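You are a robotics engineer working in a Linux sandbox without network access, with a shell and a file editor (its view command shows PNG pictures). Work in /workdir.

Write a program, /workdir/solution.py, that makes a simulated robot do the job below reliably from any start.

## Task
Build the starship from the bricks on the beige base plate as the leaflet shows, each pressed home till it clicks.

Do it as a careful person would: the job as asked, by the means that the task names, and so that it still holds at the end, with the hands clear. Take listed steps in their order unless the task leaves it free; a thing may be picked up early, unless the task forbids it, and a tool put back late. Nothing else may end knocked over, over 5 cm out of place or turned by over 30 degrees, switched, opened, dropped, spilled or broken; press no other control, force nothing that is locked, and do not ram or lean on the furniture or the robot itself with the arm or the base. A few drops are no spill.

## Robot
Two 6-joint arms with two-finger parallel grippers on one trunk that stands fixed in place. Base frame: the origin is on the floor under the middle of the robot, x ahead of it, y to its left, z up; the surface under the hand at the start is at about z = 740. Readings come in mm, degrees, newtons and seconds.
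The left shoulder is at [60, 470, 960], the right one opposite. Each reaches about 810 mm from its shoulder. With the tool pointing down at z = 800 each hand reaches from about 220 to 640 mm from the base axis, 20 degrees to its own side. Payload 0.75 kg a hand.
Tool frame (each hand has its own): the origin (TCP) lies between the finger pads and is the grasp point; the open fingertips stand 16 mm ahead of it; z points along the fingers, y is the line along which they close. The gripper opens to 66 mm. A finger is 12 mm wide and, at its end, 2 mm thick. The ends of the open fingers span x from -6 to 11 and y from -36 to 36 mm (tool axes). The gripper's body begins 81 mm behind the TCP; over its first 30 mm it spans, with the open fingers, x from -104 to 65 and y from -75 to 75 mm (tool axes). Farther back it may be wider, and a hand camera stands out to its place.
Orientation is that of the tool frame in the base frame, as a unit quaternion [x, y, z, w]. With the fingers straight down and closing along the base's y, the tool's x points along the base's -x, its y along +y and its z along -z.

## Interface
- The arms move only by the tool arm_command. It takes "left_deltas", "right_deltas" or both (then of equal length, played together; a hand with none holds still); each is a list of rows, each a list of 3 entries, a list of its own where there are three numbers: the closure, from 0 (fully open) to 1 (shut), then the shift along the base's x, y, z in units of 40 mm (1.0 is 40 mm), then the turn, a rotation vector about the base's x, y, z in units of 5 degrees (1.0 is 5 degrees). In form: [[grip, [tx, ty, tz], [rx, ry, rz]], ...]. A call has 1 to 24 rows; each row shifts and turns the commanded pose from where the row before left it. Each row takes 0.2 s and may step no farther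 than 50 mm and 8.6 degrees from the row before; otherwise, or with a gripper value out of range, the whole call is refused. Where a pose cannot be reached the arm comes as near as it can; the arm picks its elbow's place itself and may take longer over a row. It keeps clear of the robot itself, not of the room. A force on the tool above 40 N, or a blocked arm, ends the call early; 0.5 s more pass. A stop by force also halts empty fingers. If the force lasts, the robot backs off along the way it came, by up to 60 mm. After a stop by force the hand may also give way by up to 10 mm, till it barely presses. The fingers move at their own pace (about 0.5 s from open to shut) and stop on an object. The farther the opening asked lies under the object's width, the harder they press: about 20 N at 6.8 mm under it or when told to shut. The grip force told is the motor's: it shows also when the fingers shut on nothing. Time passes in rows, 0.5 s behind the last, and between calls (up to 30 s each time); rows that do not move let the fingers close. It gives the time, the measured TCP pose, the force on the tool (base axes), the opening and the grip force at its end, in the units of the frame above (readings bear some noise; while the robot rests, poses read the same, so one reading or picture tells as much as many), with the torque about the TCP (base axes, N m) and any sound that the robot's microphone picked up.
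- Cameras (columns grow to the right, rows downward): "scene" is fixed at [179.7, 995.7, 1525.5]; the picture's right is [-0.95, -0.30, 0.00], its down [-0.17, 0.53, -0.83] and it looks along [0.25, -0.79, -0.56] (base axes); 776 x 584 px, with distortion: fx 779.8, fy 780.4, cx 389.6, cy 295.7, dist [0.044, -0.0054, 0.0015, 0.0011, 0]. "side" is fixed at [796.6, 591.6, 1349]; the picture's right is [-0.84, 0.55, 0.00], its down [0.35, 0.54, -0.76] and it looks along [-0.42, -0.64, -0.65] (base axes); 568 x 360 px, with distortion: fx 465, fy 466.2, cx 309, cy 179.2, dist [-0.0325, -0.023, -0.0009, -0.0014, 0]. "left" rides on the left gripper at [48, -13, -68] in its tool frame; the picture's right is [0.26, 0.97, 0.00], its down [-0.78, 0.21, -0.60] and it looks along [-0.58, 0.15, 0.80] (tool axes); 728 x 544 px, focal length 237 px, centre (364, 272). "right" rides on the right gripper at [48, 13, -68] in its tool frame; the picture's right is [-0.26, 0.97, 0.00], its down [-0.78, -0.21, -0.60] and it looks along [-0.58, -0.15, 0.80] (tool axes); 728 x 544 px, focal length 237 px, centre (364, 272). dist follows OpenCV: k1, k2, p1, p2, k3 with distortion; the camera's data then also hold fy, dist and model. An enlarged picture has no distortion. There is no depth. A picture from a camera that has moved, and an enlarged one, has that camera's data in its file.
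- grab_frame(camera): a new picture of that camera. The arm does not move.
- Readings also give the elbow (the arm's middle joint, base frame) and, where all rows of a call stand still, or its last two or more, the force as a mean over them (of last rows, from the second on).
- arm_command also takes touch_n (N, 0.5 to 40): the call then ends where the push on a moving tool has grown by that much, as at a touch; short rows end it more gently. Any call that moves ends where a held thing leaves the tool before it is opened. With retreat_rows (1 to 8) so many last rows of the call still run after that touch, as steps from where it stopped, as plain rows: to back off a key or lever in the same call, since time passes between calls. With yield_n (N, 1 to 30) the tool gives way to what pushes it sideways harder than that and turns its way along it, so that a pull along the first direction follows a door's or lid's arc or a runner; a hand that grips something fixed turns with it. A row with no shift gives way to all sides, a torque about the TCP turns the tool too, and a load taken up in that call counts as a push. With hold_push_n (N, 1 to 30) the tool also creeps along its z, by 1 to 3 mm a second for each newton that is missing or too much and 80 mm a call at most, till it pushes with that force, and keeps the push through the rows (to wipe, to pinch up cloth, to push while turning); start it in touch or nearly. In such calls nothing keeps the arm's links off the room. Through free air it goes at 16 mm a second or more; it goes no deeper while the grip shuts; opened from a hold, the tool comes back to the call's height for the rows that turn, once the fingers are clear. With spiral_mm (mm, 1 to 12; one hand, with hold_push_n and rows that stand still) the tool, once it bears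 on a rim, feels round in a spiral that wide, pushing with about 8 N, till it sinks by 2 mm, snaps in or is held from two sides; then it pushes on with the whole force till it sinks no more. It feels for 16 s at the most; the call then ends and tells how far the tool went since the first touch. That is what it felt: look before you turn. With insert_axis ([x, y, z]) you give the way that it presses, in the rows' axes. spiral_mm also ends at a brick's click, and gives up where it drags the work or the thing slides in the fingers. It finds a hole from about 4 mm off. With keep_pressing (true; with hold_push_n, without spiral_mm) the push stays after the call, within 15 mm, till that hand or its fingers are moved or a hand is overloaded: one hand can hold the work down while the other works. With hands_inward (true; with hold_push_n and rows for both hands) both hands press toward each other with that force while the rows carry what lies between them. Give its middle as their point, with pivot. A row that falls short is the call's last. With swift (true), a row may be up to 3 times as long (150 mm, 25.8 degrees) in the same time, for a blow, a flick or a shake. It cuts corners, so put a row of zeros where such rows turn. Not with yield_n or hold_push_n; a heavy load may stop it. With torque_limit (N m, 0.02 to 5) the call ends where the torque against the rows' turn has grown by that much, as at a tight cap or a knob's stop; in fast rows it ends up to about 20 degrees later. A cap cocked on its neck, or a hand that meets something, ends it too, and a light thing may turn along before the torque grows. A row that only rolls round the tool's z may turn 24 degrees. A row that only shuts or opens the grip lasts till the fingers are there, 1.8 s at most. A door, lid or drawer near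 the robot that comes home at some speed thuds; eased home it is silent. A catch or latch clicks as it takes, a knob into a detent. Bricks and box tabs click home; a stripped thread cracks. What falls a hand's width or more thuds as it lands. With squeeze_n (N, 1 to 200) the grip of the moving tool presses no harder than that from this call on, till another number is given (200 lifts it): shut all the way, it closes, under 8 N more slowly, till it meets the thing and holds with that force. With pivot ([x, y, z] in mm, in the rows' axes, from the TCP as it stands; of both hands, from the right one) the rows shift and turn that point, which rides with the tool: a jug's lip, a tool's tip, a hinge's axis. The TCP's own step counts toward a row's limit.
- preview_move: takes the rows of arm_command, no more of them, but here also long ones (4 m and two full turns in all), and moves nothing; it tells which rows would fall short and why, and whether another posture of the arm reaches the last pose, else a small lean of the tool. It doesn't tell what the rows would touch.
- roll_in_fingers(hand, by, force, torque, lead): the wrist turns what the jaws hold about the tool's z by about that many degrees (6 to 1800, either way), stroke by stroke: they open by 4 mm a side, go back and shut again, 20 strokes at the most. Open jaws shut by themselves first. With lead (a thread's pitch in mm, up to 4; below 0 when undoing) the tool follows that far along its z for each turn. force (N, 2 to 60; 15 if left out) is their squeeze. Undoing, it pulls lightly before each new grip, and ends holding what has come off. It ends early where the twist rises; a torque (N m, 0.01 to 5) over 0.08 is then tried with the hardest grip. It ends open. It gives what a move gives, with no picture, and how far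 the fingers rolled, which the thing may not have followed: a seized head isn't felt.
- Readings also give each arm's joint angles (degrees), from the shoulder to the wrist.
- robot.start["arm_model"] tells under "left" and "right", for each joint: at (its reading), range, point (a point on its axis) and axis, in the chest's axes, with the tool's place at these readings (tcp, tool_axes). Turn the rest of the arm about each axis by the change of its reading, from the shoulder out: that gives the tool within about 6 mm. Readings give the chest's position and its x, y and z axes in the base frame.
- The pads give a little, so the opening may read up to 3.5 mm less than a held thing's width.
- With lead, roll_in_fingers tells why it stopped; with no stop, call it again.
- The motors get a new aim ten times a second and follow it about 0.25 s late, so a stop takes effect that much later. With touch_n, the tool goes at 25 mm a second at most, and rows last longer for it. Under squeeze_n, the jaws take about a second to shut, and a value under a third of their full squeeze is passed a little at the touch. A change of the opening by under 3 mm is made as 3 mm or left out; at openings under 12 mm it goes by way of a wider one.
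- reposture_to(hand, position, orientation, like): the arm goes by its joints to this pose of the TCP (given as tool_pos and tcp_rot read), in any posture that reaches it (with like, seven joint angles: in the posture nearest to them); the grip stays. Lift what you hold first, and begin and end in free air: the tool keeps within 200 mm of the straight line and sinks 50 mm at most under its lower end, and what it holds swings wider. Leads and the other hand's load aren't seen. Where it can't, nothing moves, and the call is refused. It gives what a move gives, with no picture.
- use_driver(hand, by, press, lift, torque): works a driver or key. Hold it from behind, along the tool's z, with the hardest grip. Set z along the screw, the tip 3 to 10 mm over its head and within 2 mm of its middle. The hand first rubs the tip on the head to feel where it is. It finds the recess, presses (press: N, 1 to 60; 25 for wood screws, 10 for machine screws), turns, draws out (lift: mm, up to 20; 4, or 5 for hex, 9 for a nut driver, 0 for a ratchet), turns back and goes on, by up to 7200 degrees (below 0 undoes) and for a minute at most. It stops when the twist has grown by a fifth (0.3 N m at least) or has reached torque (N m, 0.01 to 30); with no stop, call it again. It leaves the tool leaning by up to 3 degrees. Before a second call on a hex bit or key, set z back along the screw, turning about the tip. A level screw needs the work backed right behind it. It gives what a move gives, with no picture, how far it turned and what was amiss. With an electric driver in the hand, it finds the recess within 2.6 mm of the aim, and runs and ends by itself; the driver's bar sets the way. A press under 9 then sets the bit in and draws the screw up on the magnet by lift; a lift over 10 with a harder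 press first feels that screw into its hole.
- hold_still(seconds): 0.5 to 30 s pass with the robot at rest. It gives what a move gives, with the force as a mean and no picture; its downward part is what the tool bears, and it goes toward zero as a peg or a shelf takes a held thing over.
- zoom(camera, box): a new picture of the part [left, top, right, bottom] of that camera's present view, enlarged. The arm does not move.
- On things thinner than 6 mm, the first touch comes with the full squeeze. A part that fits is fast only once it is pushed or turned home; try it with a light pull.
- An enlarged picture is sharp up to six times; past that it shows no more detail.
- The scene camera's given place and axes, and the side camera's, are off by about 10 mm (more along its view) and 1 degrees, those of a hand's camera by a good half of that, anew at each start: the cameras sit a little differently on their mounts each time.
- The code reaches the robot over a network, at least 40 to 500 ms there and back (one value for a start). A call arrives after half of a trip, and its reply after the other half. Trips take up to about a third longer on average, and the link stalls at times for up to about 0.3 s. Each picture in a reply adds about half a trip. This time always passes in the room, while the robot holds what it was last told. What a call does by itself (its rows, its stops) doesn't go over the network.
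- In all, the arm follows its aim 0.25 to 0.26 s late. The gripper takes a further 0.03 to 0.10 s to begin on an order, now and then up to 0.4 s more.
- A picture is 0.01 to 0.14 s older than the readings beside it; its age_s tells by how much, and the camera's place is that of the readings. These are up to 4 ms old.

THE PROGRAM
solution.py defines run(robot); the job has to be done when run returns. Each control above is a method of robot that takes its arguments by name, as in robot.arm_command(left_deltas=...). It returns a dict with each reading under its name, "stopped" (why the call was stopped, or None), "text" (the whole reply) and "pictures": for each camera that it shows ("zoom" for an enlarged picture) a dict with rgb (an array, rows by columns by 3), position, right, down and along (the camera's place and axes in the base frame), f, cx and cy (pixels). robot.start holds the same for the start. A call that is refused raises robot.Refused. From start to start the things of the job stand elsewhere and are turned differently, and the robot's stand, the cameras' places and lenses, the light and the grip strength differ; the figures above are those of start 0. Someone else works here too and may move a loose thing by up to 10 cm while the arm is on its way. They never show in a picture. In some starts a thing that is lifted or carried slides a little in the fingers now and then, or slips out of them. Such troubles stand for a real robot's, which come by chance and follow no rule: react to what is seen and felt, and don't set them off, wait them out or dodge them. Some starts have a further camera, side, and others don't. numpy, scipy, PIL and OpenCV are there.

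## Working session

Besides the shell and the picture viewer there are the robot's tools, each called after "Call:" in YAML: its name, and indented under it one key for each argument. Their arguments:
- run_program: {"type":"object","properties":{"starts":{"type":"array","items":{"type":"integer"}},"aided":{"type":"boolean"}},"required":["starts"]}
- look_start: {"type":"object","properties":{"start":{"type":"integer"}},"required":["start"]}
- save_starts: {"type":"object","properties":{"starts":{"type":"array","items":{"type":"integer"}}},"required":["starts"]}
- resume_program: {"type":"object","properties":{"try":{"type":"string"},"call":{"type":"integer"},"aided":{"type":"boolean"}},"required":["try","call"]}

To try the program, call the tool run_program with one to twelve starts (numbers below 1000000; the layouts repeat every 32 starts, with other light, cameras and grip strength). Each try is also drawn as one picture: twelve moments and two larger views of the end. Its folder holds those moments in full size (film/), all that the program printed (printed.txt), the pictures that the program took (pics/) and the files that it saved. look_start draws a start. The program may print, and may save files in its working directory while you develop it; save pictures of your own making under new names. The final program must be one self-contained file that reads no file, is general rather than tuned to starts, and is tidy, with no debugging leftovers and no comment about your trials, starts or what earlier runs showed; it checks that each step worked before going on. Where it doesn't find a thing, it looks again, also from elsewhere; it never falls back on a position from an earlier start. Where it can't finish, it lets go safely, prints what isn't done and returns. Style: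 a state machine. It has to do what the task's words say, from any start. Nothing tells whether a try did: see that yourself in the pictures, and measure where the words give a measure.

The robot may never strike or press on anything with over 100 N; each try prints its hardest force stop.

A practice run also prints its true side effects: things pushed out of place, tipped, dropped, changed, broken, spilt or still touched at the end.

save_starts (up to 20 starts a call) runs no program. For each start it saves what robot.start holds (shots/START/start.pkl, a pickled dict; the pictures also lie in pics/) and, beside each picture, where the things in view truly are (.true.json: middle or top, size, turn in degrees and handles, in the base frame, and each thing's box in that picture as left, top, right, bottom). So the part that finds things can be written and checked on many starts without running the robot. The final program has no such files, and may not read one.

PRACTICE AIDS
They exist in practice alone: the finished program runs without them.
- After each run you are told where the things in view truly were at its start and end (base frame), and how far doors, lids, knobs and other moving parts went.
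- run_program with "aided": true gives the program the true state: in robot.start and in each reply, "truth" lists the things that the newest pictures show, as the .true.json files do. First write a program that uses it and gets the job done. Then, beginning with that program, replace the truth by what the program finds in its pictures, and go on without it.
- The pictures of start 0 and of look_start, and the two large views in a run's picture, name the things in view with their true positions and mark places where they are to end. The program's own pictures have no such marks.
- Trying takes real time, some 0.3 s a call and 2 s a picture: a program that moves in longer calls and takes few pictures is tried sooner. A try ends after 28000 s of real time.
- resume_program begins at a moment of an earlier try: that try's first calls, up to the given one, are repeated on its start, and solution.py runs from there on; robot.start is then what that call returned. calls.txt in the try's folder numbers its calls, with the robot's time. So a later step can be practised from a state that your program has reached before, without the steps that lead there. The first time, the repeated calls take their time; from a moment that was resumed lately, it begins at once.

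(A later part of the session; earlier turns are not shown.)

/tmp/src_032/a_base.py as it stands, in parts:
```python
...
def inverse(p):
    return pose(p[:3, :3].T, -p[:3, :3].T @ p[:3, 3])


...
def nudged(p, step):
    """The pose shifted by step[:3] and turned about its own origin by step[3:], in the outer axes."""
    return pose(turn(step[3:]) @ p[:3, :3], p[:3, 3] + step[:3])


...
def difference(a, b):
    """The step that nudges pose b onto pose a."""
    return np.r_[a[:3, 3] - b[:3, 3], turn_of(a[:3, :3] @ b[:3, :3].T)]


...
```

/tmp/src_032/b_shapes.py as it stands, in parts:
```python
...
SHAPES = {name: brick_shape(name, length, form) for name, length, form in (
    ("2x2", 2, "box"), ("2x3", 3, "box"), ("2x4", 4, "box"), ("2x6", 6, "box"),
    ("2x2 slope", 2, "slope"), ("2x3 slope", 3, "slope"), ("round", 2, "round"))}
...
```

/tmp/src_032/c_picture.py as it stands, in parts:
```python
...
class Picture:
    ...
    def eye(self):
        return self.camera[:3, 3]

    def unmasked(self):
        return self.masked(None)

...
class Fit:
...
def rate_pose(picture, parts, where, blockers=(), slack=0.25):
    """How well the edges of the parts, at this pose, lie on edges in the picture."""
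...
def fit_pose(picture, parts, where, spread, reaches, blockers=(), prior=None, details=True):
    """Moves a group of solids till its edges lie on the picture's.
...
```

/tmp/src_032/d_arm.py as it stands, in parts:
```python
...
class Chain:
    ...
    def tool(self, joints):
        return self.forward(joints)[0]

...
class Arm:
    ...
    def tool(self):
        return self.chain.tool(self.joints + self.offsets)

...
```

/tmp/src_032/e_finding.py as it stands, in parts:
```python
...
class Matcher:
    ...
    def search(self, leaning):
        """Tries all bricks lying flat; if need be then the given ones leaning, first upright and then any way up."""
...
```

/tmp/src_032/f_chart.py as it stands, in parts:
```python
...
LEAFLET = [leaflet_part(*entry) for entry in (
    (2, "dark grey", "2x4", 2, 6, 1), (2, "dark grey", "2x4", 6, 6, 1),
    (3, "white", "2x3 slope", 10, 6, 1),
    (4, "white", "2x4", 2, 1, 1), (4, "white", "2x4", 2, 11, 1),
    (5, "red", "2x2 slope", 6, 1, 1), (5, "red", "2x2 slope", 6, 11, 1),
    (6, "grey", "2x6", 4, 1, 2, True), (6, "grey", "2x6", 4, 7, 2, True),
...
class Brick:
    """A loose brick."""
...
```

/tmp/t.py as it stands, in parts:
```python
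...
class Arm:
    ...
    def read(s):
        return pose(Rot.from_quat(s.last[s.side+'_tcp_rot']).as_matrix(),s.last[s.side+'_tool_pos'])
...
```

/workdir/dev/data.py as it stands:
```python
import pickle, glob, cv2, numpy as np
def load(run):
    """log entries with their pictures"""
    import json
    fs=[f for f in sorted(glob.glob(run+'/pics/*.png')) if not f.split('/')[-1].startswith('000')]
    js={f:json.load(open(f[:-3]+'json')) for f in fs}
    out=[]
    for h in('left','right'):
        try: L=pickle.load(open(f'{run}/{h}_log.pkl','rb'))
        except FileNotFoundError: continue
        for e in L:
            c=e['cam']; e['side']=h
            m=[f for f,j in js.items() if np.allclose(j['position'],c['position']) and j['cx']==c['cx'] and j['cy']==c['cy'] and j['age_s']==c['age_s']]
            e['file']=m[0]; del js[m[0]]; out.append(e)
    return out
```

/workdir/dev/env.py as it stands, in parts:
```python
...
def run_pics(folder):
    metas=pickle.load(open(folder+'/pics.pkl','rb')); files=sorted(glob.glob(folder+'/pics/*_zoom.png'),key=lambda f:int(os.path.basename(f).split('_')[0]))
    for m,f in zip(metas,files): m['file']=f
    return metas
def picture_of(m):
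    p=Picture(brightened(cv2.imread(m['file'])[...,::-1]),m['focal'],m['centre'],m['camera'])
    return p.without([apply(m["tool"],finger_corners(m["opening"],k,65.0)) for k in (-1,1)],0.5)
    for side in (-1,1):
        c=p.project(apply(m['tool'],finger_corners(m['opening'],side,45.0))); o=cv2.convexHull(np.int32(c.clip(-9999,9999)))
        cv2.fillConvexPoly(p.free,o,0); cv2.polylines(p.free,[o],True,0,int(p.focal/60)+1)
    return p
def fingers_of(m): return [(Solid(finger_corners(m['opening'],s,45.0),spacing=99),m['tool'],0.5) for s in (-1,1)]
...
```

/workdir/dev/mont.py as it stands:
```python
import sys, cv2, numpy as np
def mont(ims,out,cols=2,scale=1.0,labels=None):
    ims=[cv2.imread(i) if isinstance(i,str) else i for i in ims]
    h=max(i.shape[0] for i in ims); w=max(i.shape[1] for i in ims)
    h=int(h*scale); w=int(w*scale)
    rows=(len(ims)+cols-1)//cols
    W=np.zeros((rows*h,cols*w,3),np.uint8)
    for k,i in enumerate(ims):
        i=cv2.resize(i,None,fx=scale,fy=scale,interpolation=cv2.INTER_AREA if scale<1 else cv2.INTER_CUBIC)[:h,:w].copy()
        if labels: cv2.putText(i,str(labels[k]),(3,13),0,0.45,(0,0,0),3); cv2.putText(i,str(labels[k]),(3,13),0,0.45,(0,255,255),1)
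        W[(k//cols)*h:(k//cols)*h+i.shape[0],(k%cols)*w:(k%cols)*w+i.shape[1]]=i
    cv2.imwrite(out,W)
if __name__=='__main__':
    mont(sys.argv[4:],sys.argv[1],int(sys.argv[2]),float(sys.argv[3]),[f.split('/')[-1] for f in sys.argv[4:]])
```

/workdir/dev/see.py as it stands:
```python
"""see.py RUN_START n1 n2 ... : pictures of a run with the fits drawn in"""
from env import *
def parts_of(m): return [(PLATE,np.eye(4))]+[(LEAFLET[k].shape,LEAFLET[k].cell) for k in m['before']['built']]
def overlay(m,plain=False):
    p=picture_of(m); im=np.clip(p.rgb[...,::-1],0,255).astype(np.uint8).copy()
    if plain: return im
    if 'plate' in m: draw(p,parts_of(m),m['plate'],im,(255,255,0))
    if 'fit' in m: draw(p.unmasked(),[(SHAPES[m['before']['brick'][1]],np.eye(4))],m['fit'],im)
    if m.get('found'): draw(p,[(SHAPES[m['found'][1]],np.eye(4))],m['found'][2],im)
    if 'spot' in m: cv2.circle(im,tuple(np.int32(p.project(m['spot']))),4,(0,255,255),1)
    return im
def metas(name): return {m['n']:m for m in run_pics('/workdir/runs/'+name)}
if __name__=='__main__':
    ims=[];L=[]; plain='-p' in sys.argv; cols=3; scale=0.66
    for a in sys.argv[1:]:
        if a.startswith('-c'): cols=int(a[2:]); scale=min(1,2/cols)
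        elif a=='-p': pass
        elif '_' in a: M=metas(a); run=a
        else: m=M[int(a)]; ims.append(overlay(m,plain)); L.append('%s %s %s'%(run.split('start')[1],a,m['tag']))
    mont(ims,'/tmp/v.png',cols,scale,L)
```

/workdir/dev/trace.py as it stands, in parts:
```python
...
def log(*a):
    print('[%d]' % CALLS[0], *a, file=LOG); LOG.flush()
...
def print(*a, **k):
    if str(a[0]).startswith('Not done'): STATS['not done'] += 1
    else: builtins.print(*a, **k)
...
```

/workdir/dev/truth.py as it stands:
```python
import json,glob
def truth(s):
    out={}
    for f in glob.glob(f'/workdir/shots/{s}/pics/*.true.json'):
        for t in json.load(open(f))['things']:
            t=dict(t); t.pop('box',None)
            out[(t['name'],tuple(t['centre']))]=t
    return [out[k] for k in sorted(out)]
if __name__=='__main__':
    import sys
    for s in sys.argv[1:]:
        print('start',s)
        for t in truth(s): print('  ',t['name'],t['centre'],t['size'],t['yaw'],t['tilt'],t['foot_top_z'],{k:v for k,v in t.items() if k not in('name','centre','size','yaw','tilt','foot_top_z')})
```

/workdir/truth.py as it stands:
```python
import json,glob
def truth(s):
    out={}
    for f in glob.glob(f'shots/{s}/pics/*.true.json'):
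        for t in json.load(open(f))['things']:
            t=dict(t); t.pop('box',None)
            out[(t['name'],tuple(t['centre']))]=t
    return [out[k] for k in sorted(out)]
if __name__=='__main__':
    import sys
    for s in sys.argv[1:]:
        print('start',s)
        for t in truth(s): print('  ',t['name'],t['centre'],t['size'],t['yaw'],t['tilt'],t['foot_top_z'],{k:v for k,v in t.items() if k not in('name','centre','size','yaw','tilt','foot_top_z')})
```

View /tmp/v.png

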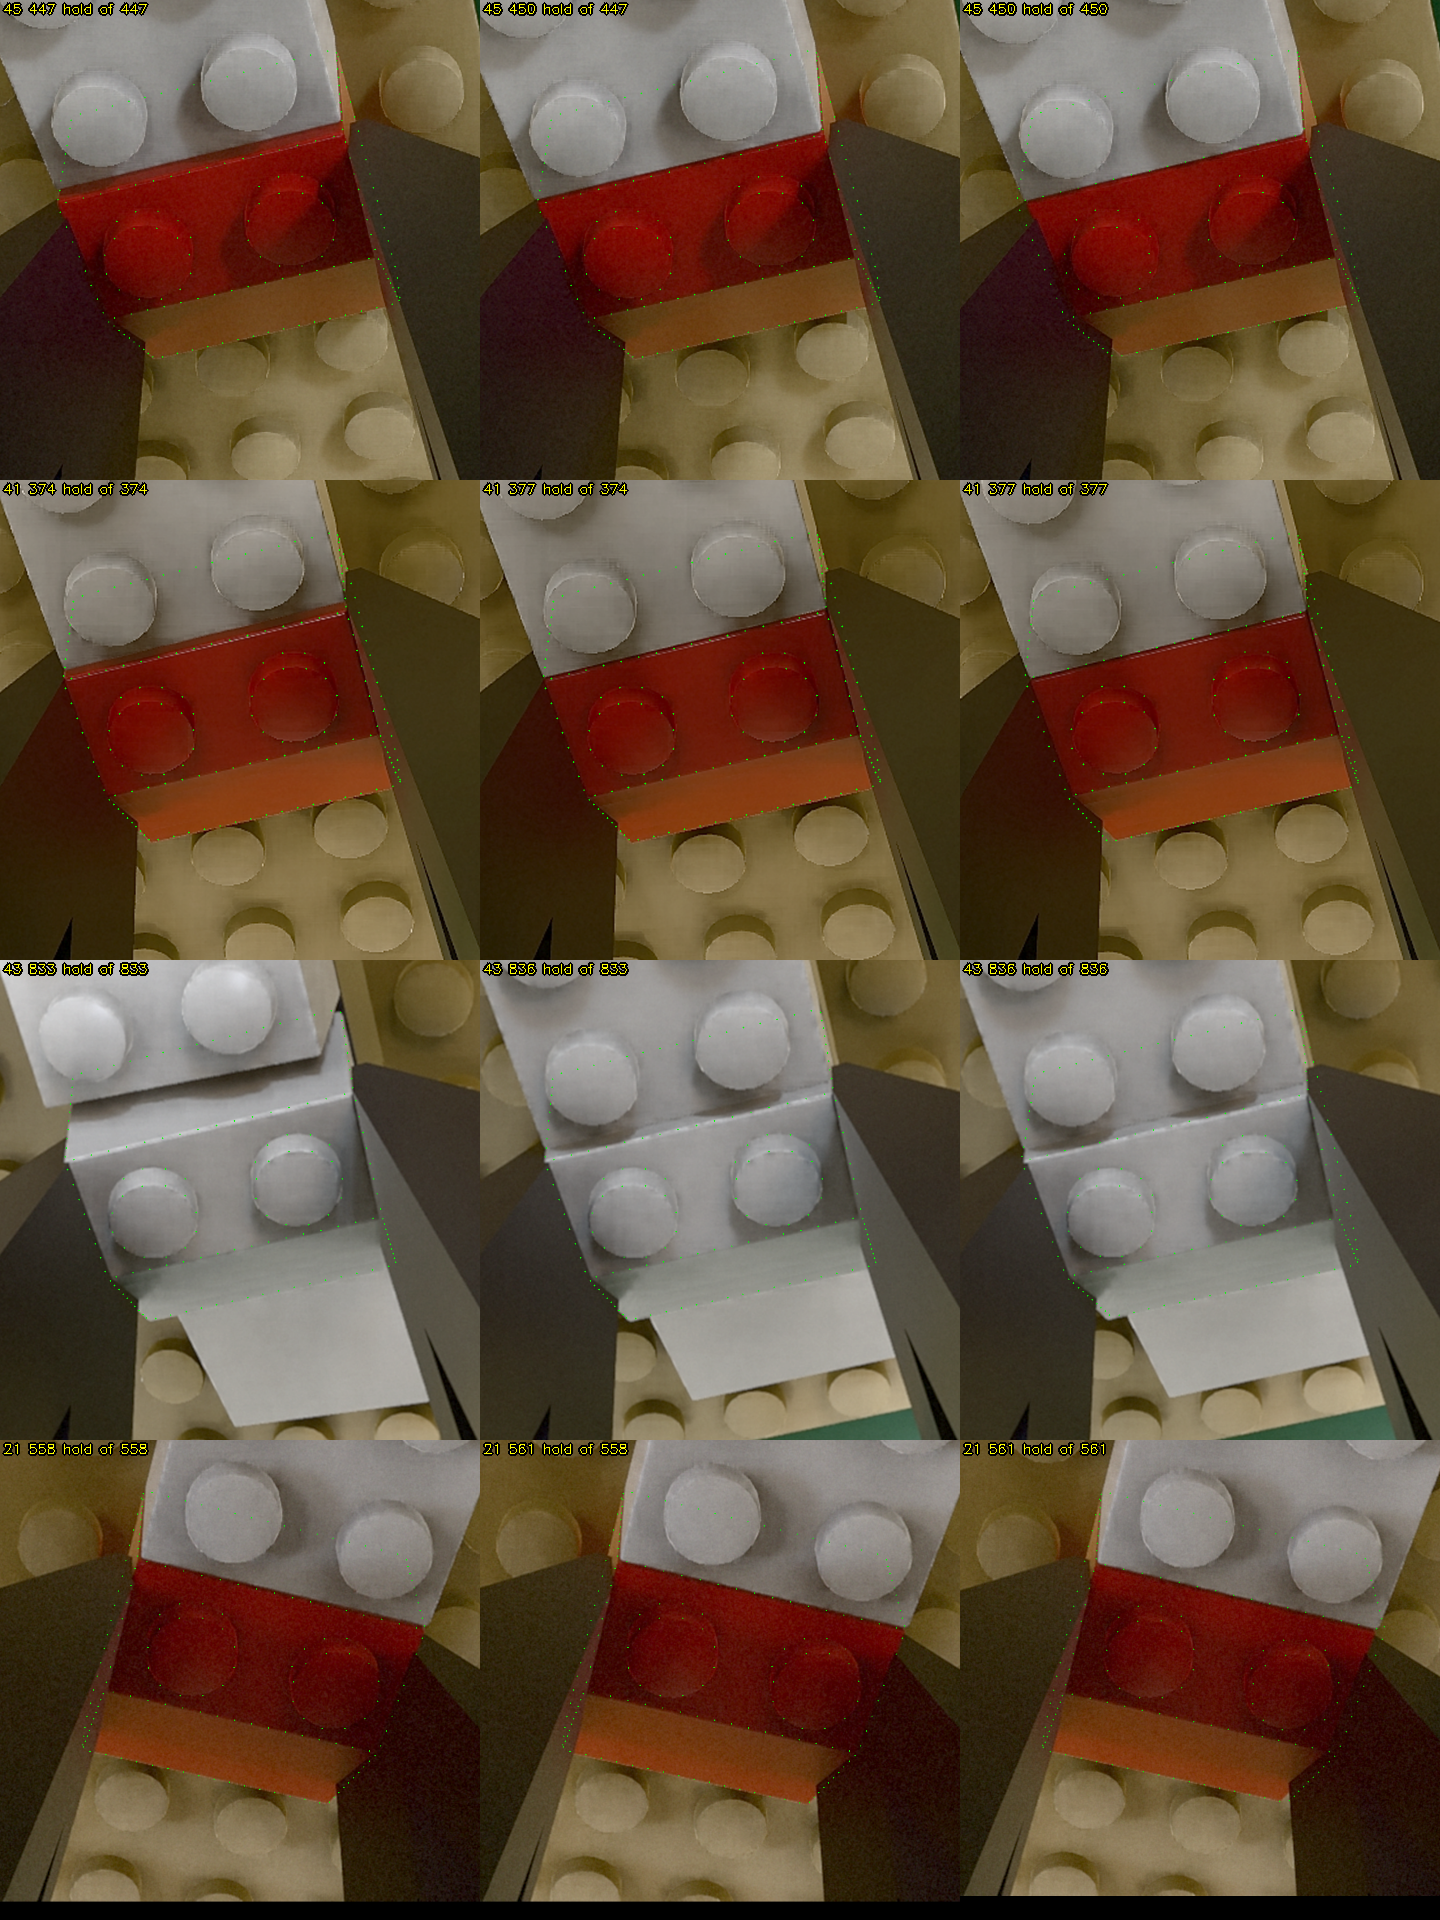

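```bash
cd /workdir/dev; cat env.py; sed -n 120,175p trace.py | cut -c1-260
```

```text
import glob, pickle, json, time, sys, os
for _f in sorted(glob.glob('/workdir/src/*.py')): exec(compile(open(_f).read(),_f,'exec'))
from data import load
from mont import mont
from truth import truth
np.set_printoptions(precision=2,suppress=True,linewidth=170)
def campose(c):
    return pose(Rotation.from_matrix(np.array([c['right'],c['down'],c['along']]).T).as_matrix(),c['position'])
def pic_of(e):
    c=e['cam']; return Picture(cv2.imread(e['file'])[...,::-1].copy(),c['f'],(c['cx']-0.5,c['cy']-0.5),campose(c))
def reading(e):
    h=e['side']; return pose(Rotation.from_quat(e['last'][h+'_tcp_rot']).as_matrix(),e['last'][h+'_tool_pos'])
def draw(pic,parts,where,im=None,col=(255,0,255),blockers=(),gain=1):
    if im is None: im=np.clip(np.float32(pic.rgb[...,::-1])*gain,0,255).astype(np.uint8).copy()
    P=visible_edges(pic,parts,where,blockers)[0]
    for u in pic.project(apply(where,P)):
        x,y=np.round(u).astype(int)
        if 0<=x<im.shape[1] and 0<=y<im.shape[0]: im[y,x]=col; im[y,min(x+1,im.shape[1]-1)]=col
    return im
def run_pics(folder):
    metas=pickle.load(open(folder+'/pics.pkl','rb')); files=sorted(glob.glob(folder+'/pics/*_zoom.png'),key=lambda f:int(os.path.basename(f).split('_')[0]))
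    for m,f in zip(metas,files): m['file']=f
    return metas
def picture_of(m):
    p=Picture(brightened(cv2.imread(m['file'])[...,::-1]),m['focal'],m['centre'],m['camera'])
    return p.without([apply(m["tool"],finger_corners(m["opening"],k,65.0)) for k in (-1,1)],0.5)
    for side in (-1,1):
        c=p.project(apply(m['tool'],finger_corners(m['opening'],side,45.0))); o=cv2.convexHull(np.int32(c.clip(-9999,9999)))
        cv2.fillConvexPoly(p.free,o,0); cv2.polylines(p.free,[o],True,0,int(p.focal/60)+1)
    return p
def fingers_of(m): return [(Solid(finger_corners(m['opening'],s,45.0),spacing=99),m['tool'],0.5) for s in (-1,1)]
def shape_named(n):
    return next(s for s in SHAPES.values() if s.form+str(s.length)==n)
            info = '%s for %s at %s: %s cost %.1f%s tilt %d heading %d twist %d opening %d' % (bname(p.brick), p.part and p.part.step, p.brick.pose[:3, 3].round(), p.arm.side, p.cost, '!' * int(p.cramped), tilt_of(T), heading_of(-T[:3, 0]), np.linalg.norm(diff
            if name == 'grasp': info += ' corr %s' % self.correction
        if name == 'approach': info = 'cost %.1f' % self.planner.placing(self.arm, inverse(self.held)[None], p.part)[0][0]
        if name == 'choose':
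            info = 'built %d, loose %d' % (len(self.scene.built), len(self.scene.bricks))
            if self.home is not None: info += ' drift %s' % difference(self.scene.plate, self.home)[[0, 1, 5]]
            if len(self.scene.built) >= STOP_AFTER: return self.finish
        if name == 'survey': info = '%s %s' % (self.arms[0].offsets, self.arms[1].offsets)
        if name == 'accept': info = str(dict(self.sounds))
        if name not in ('hook', 'level', 'press', 'verify', 'weigh'): log(name.upper(), 't=%d' % self.arm.reply['time'], info)
        try: r = inner(self)
        except Dropped: raise
        except Exception: log(traceback.format_exc()); print('EXC', name, traceback.format_exc()[-200:]); raise
        if name == 'lay_out':
            log('   home', difference(self.home, self.scene.plate), 'cost %.1f' % self.planner.plate_cost(self.home), 'missing', [bname(p) for p in LEAFLET if sum(same_kind(p, b) for b in self.scene.bricks) < sum(same_kind(p, q) for q in LEAFLET)])
            s = self.scene; pickle.dump((s.board, s.rim, s.clutter, s.ground, s.board_corners), open('scene.pkl', 'wb'))
        return r
for name_ in 'calibrate_cameras calibrate_arms survey identify lay_out lost search choose inspect grasp missed weigh set_down dropped approach regrip land hook level press release verify tamp accept recover finish'.split(): traced(name_)
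import builtins
def print(*a, **k):
    if str(a[0]).startswith('Not done'): STATS['not done'] += 1
    else: builtins.print(*a, **k)
def run(robot):
    if RESUME:
        name, data, big = pickle.loads(zlib.decompress(base64.b64decode(RESUME))); b = thaw(data, big, robot); CALLS[0] = RESUME_CALL
        first = getattr(b, FIRST or name); log('resumed; joints off by', np.array(b.arm.reading('joint angles'))[Chain.MOVING] - b.arm.joints, list(robot.start))
        def once(): del b.calibrate_cameras; return first()
        b.calibrate_cameras = once
    else: b = Builder(robot)
    B[0] = b
    try: b.run()
    except Exception: log(traceback.format_exc()); print('CRASH', traceback.format_exc()[-300:])
    finally:
        pickle.dump((SNAPS, zlib.compress(pickle.dumps({n: getattr(b.scene, n) for n in BIG}))), open('snaps.pkl', 'wb')); pickle.dump(PICS, open('pics.pkl', 'wb')); pickle.dump(MOVES, open('moves.pkl', 'wb'))
        line = 'built %d t=%d real=%d ' % (len(b.scene.built), b.arm.reply['time'], time.time() - T0) + ' '.join('%s=%d' % (k, STATS[k]) for k in 'grasp missed set_down dropped lost search regrip land hook level press tamp stop'.split())
        log(line); print(line)
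```

```bash
cd /workdir; grep -h "hold True" runs/032_start*/log.txt | wc -l; cat > /tmp/hd.py <<'E'
import re,glob,sys,numpy as np
for f in sorted(glob.glob('/workdir/runs/032_start*/log.txt')):
    L=open(f).read().split('\n'); cur=''; side=1; row=[]
    for i,l in enumerate(L):
        if 'GRASP' in l:
            if row: print(f.split('/')[-2][9:],cur,' | '.join(row))
            cur=' '.join(l.split()[3:6]); side=1 if 'right' in l else -1; row=[]; first=True
        m=re.search(r'hold True ([\d.]+) \[(.*?)\] y (\S+)',l)
        if m:
            d=np.array(m.group(2).split(),float)
            if first: first=False; continue
            if np.abs(d).max()<0.05: continue
            s=np.array([0.5,0.13*side,-0.86]); u=np.array([0.86,0,0.5])
            tag=L[i+1].split()[1]
            row.append('%s %s al%.1f ac%.2f ry%.1f'%(tag[:3],m.group(1),d[:3]@s,d[:3]@u,d[4]))
E
python3 /tmp/hd.py | cut -c1-250 | head -130
```

```text
619
0 dark grey 2x4 pre 0.79 al0.6 ac-0.35 ry-0.1
0 dark grey 2x4 hoo 0.80 al0.3 ac-0.06 ry-1.1
0 white 2x3 slope lan 0.83 al0.5 ac-0.30 ry-1.3 | hoo 0.83 al0.2 ac-0.01 ry-1.7 | hoo 0.83 al0.3 ac-0.42 ry-3.8 | lev 0.79 al0.2 ac-0.10 ry-1.2 | pre 0.80 al0.4 ac-0.47 ry-0.1
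0 white 2x4 for pre 0.87 al0.2 ac-0.01 ry1.0
0 red 2x2 slope pre 0.86 al1.1 ac-0.07 ry-0.4
0 red 2x2 slope pre 0.88 al1.1 ac-0.38 ry-0.9
0 grey 2x6 for hoo 0.81 al0.0 ac-0.14 ry-2.1
0 grey 2x6 for lev 0.73 al0.1 ac-0.05 ry1.4 | lev 0.72 al0.1 ac-0.05 ry1.4
0 white 2x3 for lan 0.80 al0.4 ac-0.34 ry-7.1
0 white 2x2 slope app 0.88 al-1.9 ac1.32 ry0.6 | pre 0.87 al0.5 ac-0.16 ry-1.2 | pre 0.77 al0.7 ac-2.58 ry-0.3
0 black round for pre 0.81 al1.3 ac-0.17 ry-2.2
0 black round for hoo 0.83 al0.1 ac0.04 ry1.5 | hoo 0.84 al0.5 ac-0.16 ry1.9
0 red 2x4 for lev 0.88 al0.2 ac-0.10 ry-1.0 | pre 0.90 al0.1 ac-0.05 ry0.9 | pre 0.91 al0.3 ac-0.29 ry0.5
21 white 2x3 slope lan 0.69 al0.2 ac-0.10 ry-2.0
21 white 2x4 for lev 0.73 al0.2 ac-0.10 ry-3.0
21 white 2x4 for lev 0.72 al0.2 ac-0.10 ry-2.3
21 red 2x2 slope pre 0.67 al1.6 ac-0.01 ry0.2 | lan 0.72 al-1.8 ac0.03 ry0.4
21 red 2x2 slope pre 0.64 al2.1 ac-0.09 ry0.7 | lan 0.69 al-1.9 ac-0.15 ry-1.2
21 grey 2x6 for hoo 0.66 al-0.1 ac-0.04 ry-1.0
21 grey 2x6 for lev 0.67 al0.0 ac0.00 ry1.6
21 black 2x2 for pre 0.55 al1.2 ac0.02 ry0.3
21 white 2x3 for lev 0.75 al0.4 ac-0.11 ry-1.1
21 white 2x2 slope lev 0.74 al0.8 ac0.13 ry1.2 | lan 0.69 al-0.4 ac-0.11 ry-0.8 | lev 0.80 al0.4 ac0.11 ry0.6
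21 white 2x2 slope app 0.75 al-1.5 ac0.76 ry0.6 | lev 0.71 al0.8 ac-0.09 ry-0.9
21 black round for pre 0.52 al0.3 ac-0.15 ry0.6
21 black round for lev 0.51 al1.5 ac0.09 ry0.5
21 red 2x4 for lan 0.62 al0.1 ac-0.27 ry2.7
33 white 2x3 slope app 0.80 al0.3 ac-0.06 ry0.6 | lan 0.74 al0.3 ac-0.15 ry-1.3 | lev 0.70 al0.0 ac0.00 ry-0.7 | pre 0.62 al0.2 ac-0.32 ry-1.8
33 grey 2x6 for pre 0.62 al0.3 ac-0.06 ry1.0
33 white 2x3 for app 0.82 al0.2 ac-0.01 ry0.7
33 white 2x2 slope pre 0.79 al0.9 ac-0.06 ry-0.4 | lan 0.89 al-0.8 ac-0.22 ry-1.7
33 black round for lev 0.68 al0.3 ac-0.42 ry-5.3
33 black round for pre 0.66 al1.1 ac0.07 ry0.6
33 red 2x2 slope pre 0.82 al0.0 ac-0.14 ry-0.5
41 dark grey 2x4 lan 0.85 al0.2 ac-0.10 ry3.8
41 white 2x3 slope hoo 0.82 al-0.2 ac0.01 ry-1.0
41 red 2x2 slope pre 0.85 al2.2 ac0.08 ry-0.2 | lan 0.94 al-2.5 ac-0.15 ry-0.2
41 white 2x2 slope lan 0.85 al-0.3 ac0.06 ry-0.6
41 blue 2x2 slope hoo 0.88 al1.1 ac0.07 ry-0.2 | lan 0.87 al-1.2 ac-0.15 ry-2.3
43 dark grey 2x4 lev 0.74 al0.3 ac-0.06 ry0.9
43 white 2x3 slope lan 0.80 al0.8 ac-0.67 ry-7.3 | lev 0.79 al0.3 ac-0.06 ry-0.5
43 white 2x4 for hoo 0.80 al0.1 ac-0.05 ry0.8 | lev 0.85 al0.2 ac-0.01 ry2.0
43 red 2x2 slope lan 0.88 al-0.1 ac-0.26 ry-2.7
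43 grey 2x6 for hoo 0.84 al0.1 ac-0.49 ry-7.3 | pre 0.85 al0.4 ac-0.25 ry-1.8
43 grey 2x6 for hoo 0.76 al0.0 ac0.00 ry3.0
43 white 2x2 slope lev 0.83 al1.1 ac-0.02 ry-0.0 | lan 0.92 al-0.8 ac-0.13 ry-0.7
43 black round for lev 0.77 al0.7 ac-0.04 ry-0.6
43 black round for pre 0.78 al0.4 ac-0.11 ry-2.0
43 blue 2x2 slope lev 0.84 al1.1 ac-0.07 ry-0.3 | lan 0.95 al-1.3 ac-0.05 ry-0.7 | hoo 0.91 al-0.5 ac-0.06 ry-0.9 | lev 0.82 al1.4 ac-0.08 ry-0.9
43 red 2x2 slope lan 0.94 al-0.8 ac0.01 ry0.4
44 white 2x3 slope lev 0.73 al0.2 ac-0.01 ry-0.9 | app 0.79 al0.4 ac-0.11 ry0.3 | hoo 0.74 al-0.2 ac-0.12 ry-0.9 | lan 0.75 al0.6 ac-0.49 ry-6.5 | lev 0.72 al0.3 ac-0.06 ry0.8
44 white 2x3 slope lev 0.73 al-0.2 ac0.01 ry-0.9
44 red 2x2 slope hoo 0.74 al1.1 ac-0.07 ry-0.6 | lan 0.76 al-1.5 ac-0.09 ry0.2 | lev 0.71 al1.1 ac0.20 ry0.8 | lan 0.66 al-5.4 ac0.20 ry2.8 | lan 0.60 al3.2 ac0.03 ry0.7
44 grey 2x6 for app 0.64 al-1.1 ac0.51 ry-0.1
44 white 2x3 for lev 0.73 al-0.0 ac0.00 ry-1.0
44 black 2x2 for app 0.74 al-1.7 ac1.53 ry0.3 | lev 0.79 al0.5 ac0.06 ry0.8
44 black round for lev 0.57 al1.1 ac-0.02 ry-1.0
45 dark grey 2x4 lan 0.72 al0.1 ac-0.19 ry-2.6
45 white 2x3 slope hoo 0.78 al1.1 ac-0.51 ry-3.9 | pre 0.73 al0.2 ac-0.32 ry-1.7
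45 red 2x2 slope pre 0.72 al2.7 ac-0.08 ry-0.1 | lan 0.86 al-2.7 ac0.03 ry0.2
45 grey 2x6 for pre 0.75 al0.1 ac0.04 ry0.8
45 white 2x2 slope pre 0.87 al0.4 ac-0.11 ry-1.1
45 black round for lev 0.50 al0.8 ac-0.01 ry-0.5 | pre 0.54 al0.6 ac0.01 ry0.8
47 dark grey 2x4 pre 0.74 al0.9 ac-0.64 ry0.3
47 white 2x3 slope lan 0.82 al-0.2 ac-0.12 ry-2.3 | hoo 0.77 al0.3 ac-0.06 ry-0.8 | pre 0.74 al0.1 ac-0.19 ry-0.9
47 white 2x4 for lan 0.81 al0.1 ac-0.05 ry1.5 | pre 0.80 al0.3 ac-0.20 ry-0.2
47 red 2x2 slope lev 0.79 al1.1 ac-0.16 ry-1.3
47 grey 2x6 for lan 0.80 al0.0 ac0.00 ry-0.5 | lev 0.81 al0.1 ac-0.19 ry-1.4
47 black 2x2 for pre 0.80 al0.8 ac-0.09 ry-0.9
47 white 2x2 slope pre 0.86 al1.1 ac-0.16 ry-1.1
47 black round for pre 0.80 al0.1 ac-0.27 ry1.0
47 black round for pre 0.83 al1.1 ac-0.16 ry-0.4
47 blue 2x2 slope lev 0.78 al0.9 ac-0.06 ry-0.3
50 dark grey 2x4 pre 0.86 al-0.6 ac-0.32 ry-2.0
50 white 2x3 slope app 0.88 al1.6 ac-0.68 ry-2.9 | hoo 0.83 al0.0 ac-0.14 ry-1.4 | lev 0.81 al-0.1 ac-0.04 ry-1.0 | pre 0.82 al0.0 ac-0.14 ry-0.6 | pre 0.76 al0.1 ac-0.63 ry-0.3
50 white 2x4 for lan 0.85 al0.0 ac0.00 ry-0.6
50 grey 2x6 for hoo 0.86 al-0.1 ac-0.09 ry-0.7 | pre 0.85 al0.4 ac-0.20 ry-1.4 | pre 0.84 al-0.2 ac-0.26 ry-1.2
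50 white 2x2 slope hoo 0.90 al-0.9 ac0.19 ry1.4 | lev 0.88 al0.7 ac-0.04 ry-1.3 | pre 0.85 al-1.1 ac-0.20 ry-0.8
50 black round for lev 0.81 al0.7 ac-0.04 ry-2.5 | pre 0.74 al-0.4 ac-2.07 ry-0.3
50 blue 2x2 slope lev 0.90 al-0.7 ac-0.04 ry-1.5 | pre 0.86 al-0.2 ac-0.12 ry0.0 | pre 0.88 al0.0 ac-0.36 ry-0.5
50 red 2x2 slope pre 0.91 al0.2 ac-0.24 ry-1.4 | pre 0.92 al0.1 ac-0.49 ry-0.3
54 white 2x3 slope hoo 0.78 al0.2 ac-0.24 ry-2.6 | pre 0.62 al0.0 ac-0.36 ry-1.5
54 grey 2x6 for hoo 0.65 al-0.2 ac0.01 ry-1.1
54 grey 2x6 for pre 0.70 al-0.4 ac-0.11 ry-1.5
54 white 2x2 slope lev 0.78 al0.1 ac0.04 ry-0.6 | pre 0.77 al-0.4 ac-0.11 ry-0.1
54 black round for lev 0.75 al0.3 ac-0.06 ry0.1
54 red 2x2 slope pre 0.87 al0.4 ac-0.11 ry-0.0
58 white 2x3 slope app 0.83 al0.3 ac-0.06 ry0.8 | hoo 0.79 al0.2 ac-0.10 ry-0.9 | lan 0.82 al0.1 ac-0.05 ry-0.7 | lev 0.77 al0.1 ac-0.05 ry-1.0
58 grey 2x6 for pre 0.73 al0.2 ac-0.01 ry1.3
58 black round for lev 0.77 al0.1 ac-0.41 ry-5.0
58 black round for hoo 0.77 al0.3 ac-0.15 ry-1.9
58 red 2x2 slope pre 0.92 al0.3 ac-0.15 ry0.0
```

```bash
cd /workdir/dev; cat > hold2.py <<'E'
from env import *
from see import parts_of
from scipy.linalg import block_diag
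SIG=[float(a) for a in sys.argv[1].split(',')]
def refit(picture, brick, tool, held, blockers):
    before = rate_pose(picture, [(brick.shape, np.eye(4))], tool @ held, blockers)
    R=block_diag(tool[:3,:3],tool[:3,:3]); K=R@np.diag(1/np.square(SIG))@R.T
    steps = [np.zeros(6)] + [sign * step for step in np.diag([2.5, 0, 2.5, 0, 8, 0])[[0, 2, 4]] for sign in (1, -1)]
    fit = Fit(before.pose)
    for step in steps:
        fit = max(fit, fit_pose(picture, [(brick.shape, np.eye(4))], tool @ nudged(held, step), K, [2, 1.2, 0.8, 0.5, 0.4, 0.3], blockers, prior=tool@held), key=lambda f: f.score)
        if fit.share > brick.share - 0.08: break
    if fit.share > 0.4 and fit.share > before.share + 0.04:
        brick.share=fit.share; return inverse(tool)@fit.pose
    return held
for run in sys.argv[2:]:
    M=run_pics('/workdir/runs/032_start'+run); row=[]; held=None
    for m in M:
        if m['tag']=='weigh' and 'fit' in m:
            if row: print(run,brick.colour,brick.shape.name,' | '.join(row))
            row=[]; c,n,_=m['before']['brick']; held=inverse(m['tool'])@m['fit']
            p=picture_of(m).unmasked(); bl=[(s,w,0.8) for s,w,_ in fingers_of(m)]
            brick=Brick(c,SHAPES[n],None,rate_pose(p,[(SHAPES[n],np.eye(4))],m['fit'],bl).share); prev=held
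        elif m['tag'] in('approach','land','hook','level','press') and 'fit' in m and held is not None:
            p=picture_of(m).unmasked(); b=m['before']
            bl=[(s,w,0.8) for s,w,_ in fingers_of(m)]+[(LEAFLET[k].shape,b['plate']@LEAFLET[k].cell,0.3) for k in b['built']]
            new=refit(p,brick,m['tool'],held,bl); old=inverse(m['tool'])@m['fit']
            side=1 if m['side']=='right' else -1; s=np.array([0.5,0.13*side,-0.86]); u=np.array([0.86,0,0.5])
            d=difference(new,held); e=difference(old,prev); held=new; prev=old
            if np.abs(d).max()>0.05 or np.abs(e).max()>0.05:
                row.append('%s %.1f/%.1f %.2f/%.2f %.0f/%.0f'%(m['tag'][:3],e[:3]@s,d[:3]@s,e[:3]@u,d[:3]@u,e[4],d[4]))
    if row: print(run,brick.colour,brick.shape.name,' | '.join(row))
E
(python3 hold2.py 3,0.015,3,0.1,4,0.1 43 45 > /tmp/a.txt &  python3 hold2.py 3,0.015,3,0.1,4,0.1 21 50 > /tmp/b.txt; wait); cat /tmp/a.txt /tmp/b.txt | cut -c1-230
```

```text
43 dark grey 2x4 lev 0.3/0.1 -0.05/-0.05 1/1
43 white 2x3 slope lan 0.8/0.9 -0.67/-0.68 -7/-7 | lev 0.3/0.0 -0.11/0.00 -1/-0
43 white 2x4 hoo 0.1/0.0 -0.00/0.00 1/-0 | lev 0.2/0.1 -0.05/-0.02 2/2
43 red 2x2 slope lan -0.2/0.1 -0.22/-0.23 -3/-3
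43 grey 2x6 hoo 0.0/0.2 -0.46/-0.49 -7/-7 | pre 0.5/0.4 -0.26/-0.24 -2/-2
43 grey 2x6 hoo 0.0/0.1 -0.01/-0.02 3/3
43 white 2x2 slope lev 1.1/0.0 -0.06/0.00 -0/-0 | lan -0.8/0.3 -0.09/-0.15 -1/-1 | lev -0.0/1.1 -0.00/0.05 0/0
43 black round lev 0.7/0.7 -0.11/-0.12 -1/-1
43 black round pre 0.4/0.1 -0.07/-0.06 -2/-2
43 blue 2x2 slope lev 1.1/0.5 -0.01/0.00 -0/-1 | lan -1.3/-0.5 -0.03/-0.07 -1/-0 | hoo -0.5/-0.0 -0.06/-0.07 -1/-1 | lev 1.3/0.2 -0.12/-0.07 -1/-1
43 red 2x2 slope lan -0.8/0.0 0.05/0.00 0/-0
45 dark grey 2x4 lan 0.1/0.0 -0.17/-0.19 -3/-2
45 white 2x3 slope hoo 1.1/0.7 -0.49/-0.48 -4/-4 | pre 0.2/0.1 -0.30/-0.31 -2/-2
45 red 2x2 slope pre 2.7/0.0 -0.05/0.00 -0/0 | lan -2.6/0.0 0.03/0.00 0/0
45 grey 2x6 pre 0.1/0.0 0.02/0.00 1/0 | pre -0.0/0.2 0.00/-0.03 -0/1
45 white 2x2 slope pre 0.4/0.2 -0.11/-0.10 -1/-1 | pre 0.0/0.0 0.00/-0.10 0/-0
45 black round lev 0.8/0.4 -0.04/-0.04 -1/-1 | pre 0.5/0.0 0.00/0.00 1/0
45 black round app -1.1/-0.8 0.43/0.40 1/0 | hoo -0.3/0.0 -0.14/0.00 -2/0 | lev 1.7/0.0 0.06/0.00 -1/0 | lan -1.0/0.0 -1.07/0.00 -16/0
21 white 2x3 slope lan 0.2/0.2 -0.10/-0.10 -2/-2
21 white 2x4 lev 0.2/0.2 -0.15/-0.15 -3/-3
21 white 2x4 lev 0.1/0.1 -0.12/-0.12 -2/-2
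21 red 2x2 slope pre 1.6/0.5 -0.03/-0.02 0/-0 | lan -1.9/-0.7 0.03/0.01 0/1
21 red 2x2 slope pre 2.2/1.6 -0.06/-0.06 1/0 | lan -2.0/-1.2 -0.17/-0.20 -1/-1 | pre -0.0/0.8 0.00/0.01 -0/0
21 grey 2x6 hoo -0.1/-0.1 -0.04/-0.05 -1/-1
21 grey 2x6 lev 0.0/0.0 -0.03/-0.04 2/1
21 black 2x2 pre 1.2/0.0 -0.00/0.00 0/0
21 white 2x3 lev 0.4/0.3 -0.06/-0.07 -1/-1
21 white 2x2 slope lev 0.7/0.5 0.16/0.15 1/1 | lan -0.4/0.0 -0.07/0.00 -1/0 | lev 0.4/0.0 0.12/0.00 1/0
21 white 2x2 slope app -1.6/-1.5 0.74/0.74 1/1 | lev 0.7/0.4 -0.09/-0.09 -1/-1
21 black round pre 0.3/0.3 -0.19/-0.22 1/0
21 black round lev 1.4/0.0 0.10/0.00 1/0
21 red 2x4 lan 0.1/-0.0 -0.29/-0.28 3/3
50 dark grey 2x4 pre -0.7/-0.9 -0.28/-0.27 -2/-2
50 white 2x3 slope app 1.6/1.1 -0.74/-0.71 -3/-3 | hoo 0.0/-0.1 -0.15/-0.16 -1/-1 | lev -0.1/-0.2 0.01/-0.01 -1/-1 | pre 0.0/-0.0 -0.10/-0.10 -1/-1 | pre 0.1/-0.1 -0.62/-0.63 -0/-0
50 white 2x4 lan 0.0/0.0 0.02/0.00 -1/0
50 grey 2x6 hoo -0.0/0.2 -0.06/-0.07 -1/-1 | pre 0.4/0.2 -0.19/-0.18 -1/-2 | pre -0.2/0.1 -0.26/-0.26 -1/-1
50 white 2x2 slope hoo -0.9/-0.9 0.19/0.19 1/1 | lev 0.6/0.6 -0.07/-0.07 -1/-1 | pre -1.0/-0.3 -0.17/-0.17 -1/-1
50 black round lev 0.7/-0.1 -0.03/-0.05 -3/-2 | pre -0.4/1.1 -2.09/-1.99 -0/0
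50 blue 2x2 slope lev -0.7/-0.2 -0.02/0.00 -2/-1 | pre -0.2/0.4 -0.15/-0.14 0/0 | pre 0.0/1.6 -0.33/-0.28 -1/1
50 red 2x2 slope pre 0.2/0.2 -0.28/-0.28 -1/-1 | pre 0.1/-0.2 -0.49/-0.45 -0/0
50 white 2x3 slope hoo 0.5/0.4 -0.23/-0.21 -1/-1 | pre 0.5/0.3 -0.50/-0.50 -2/-2
```

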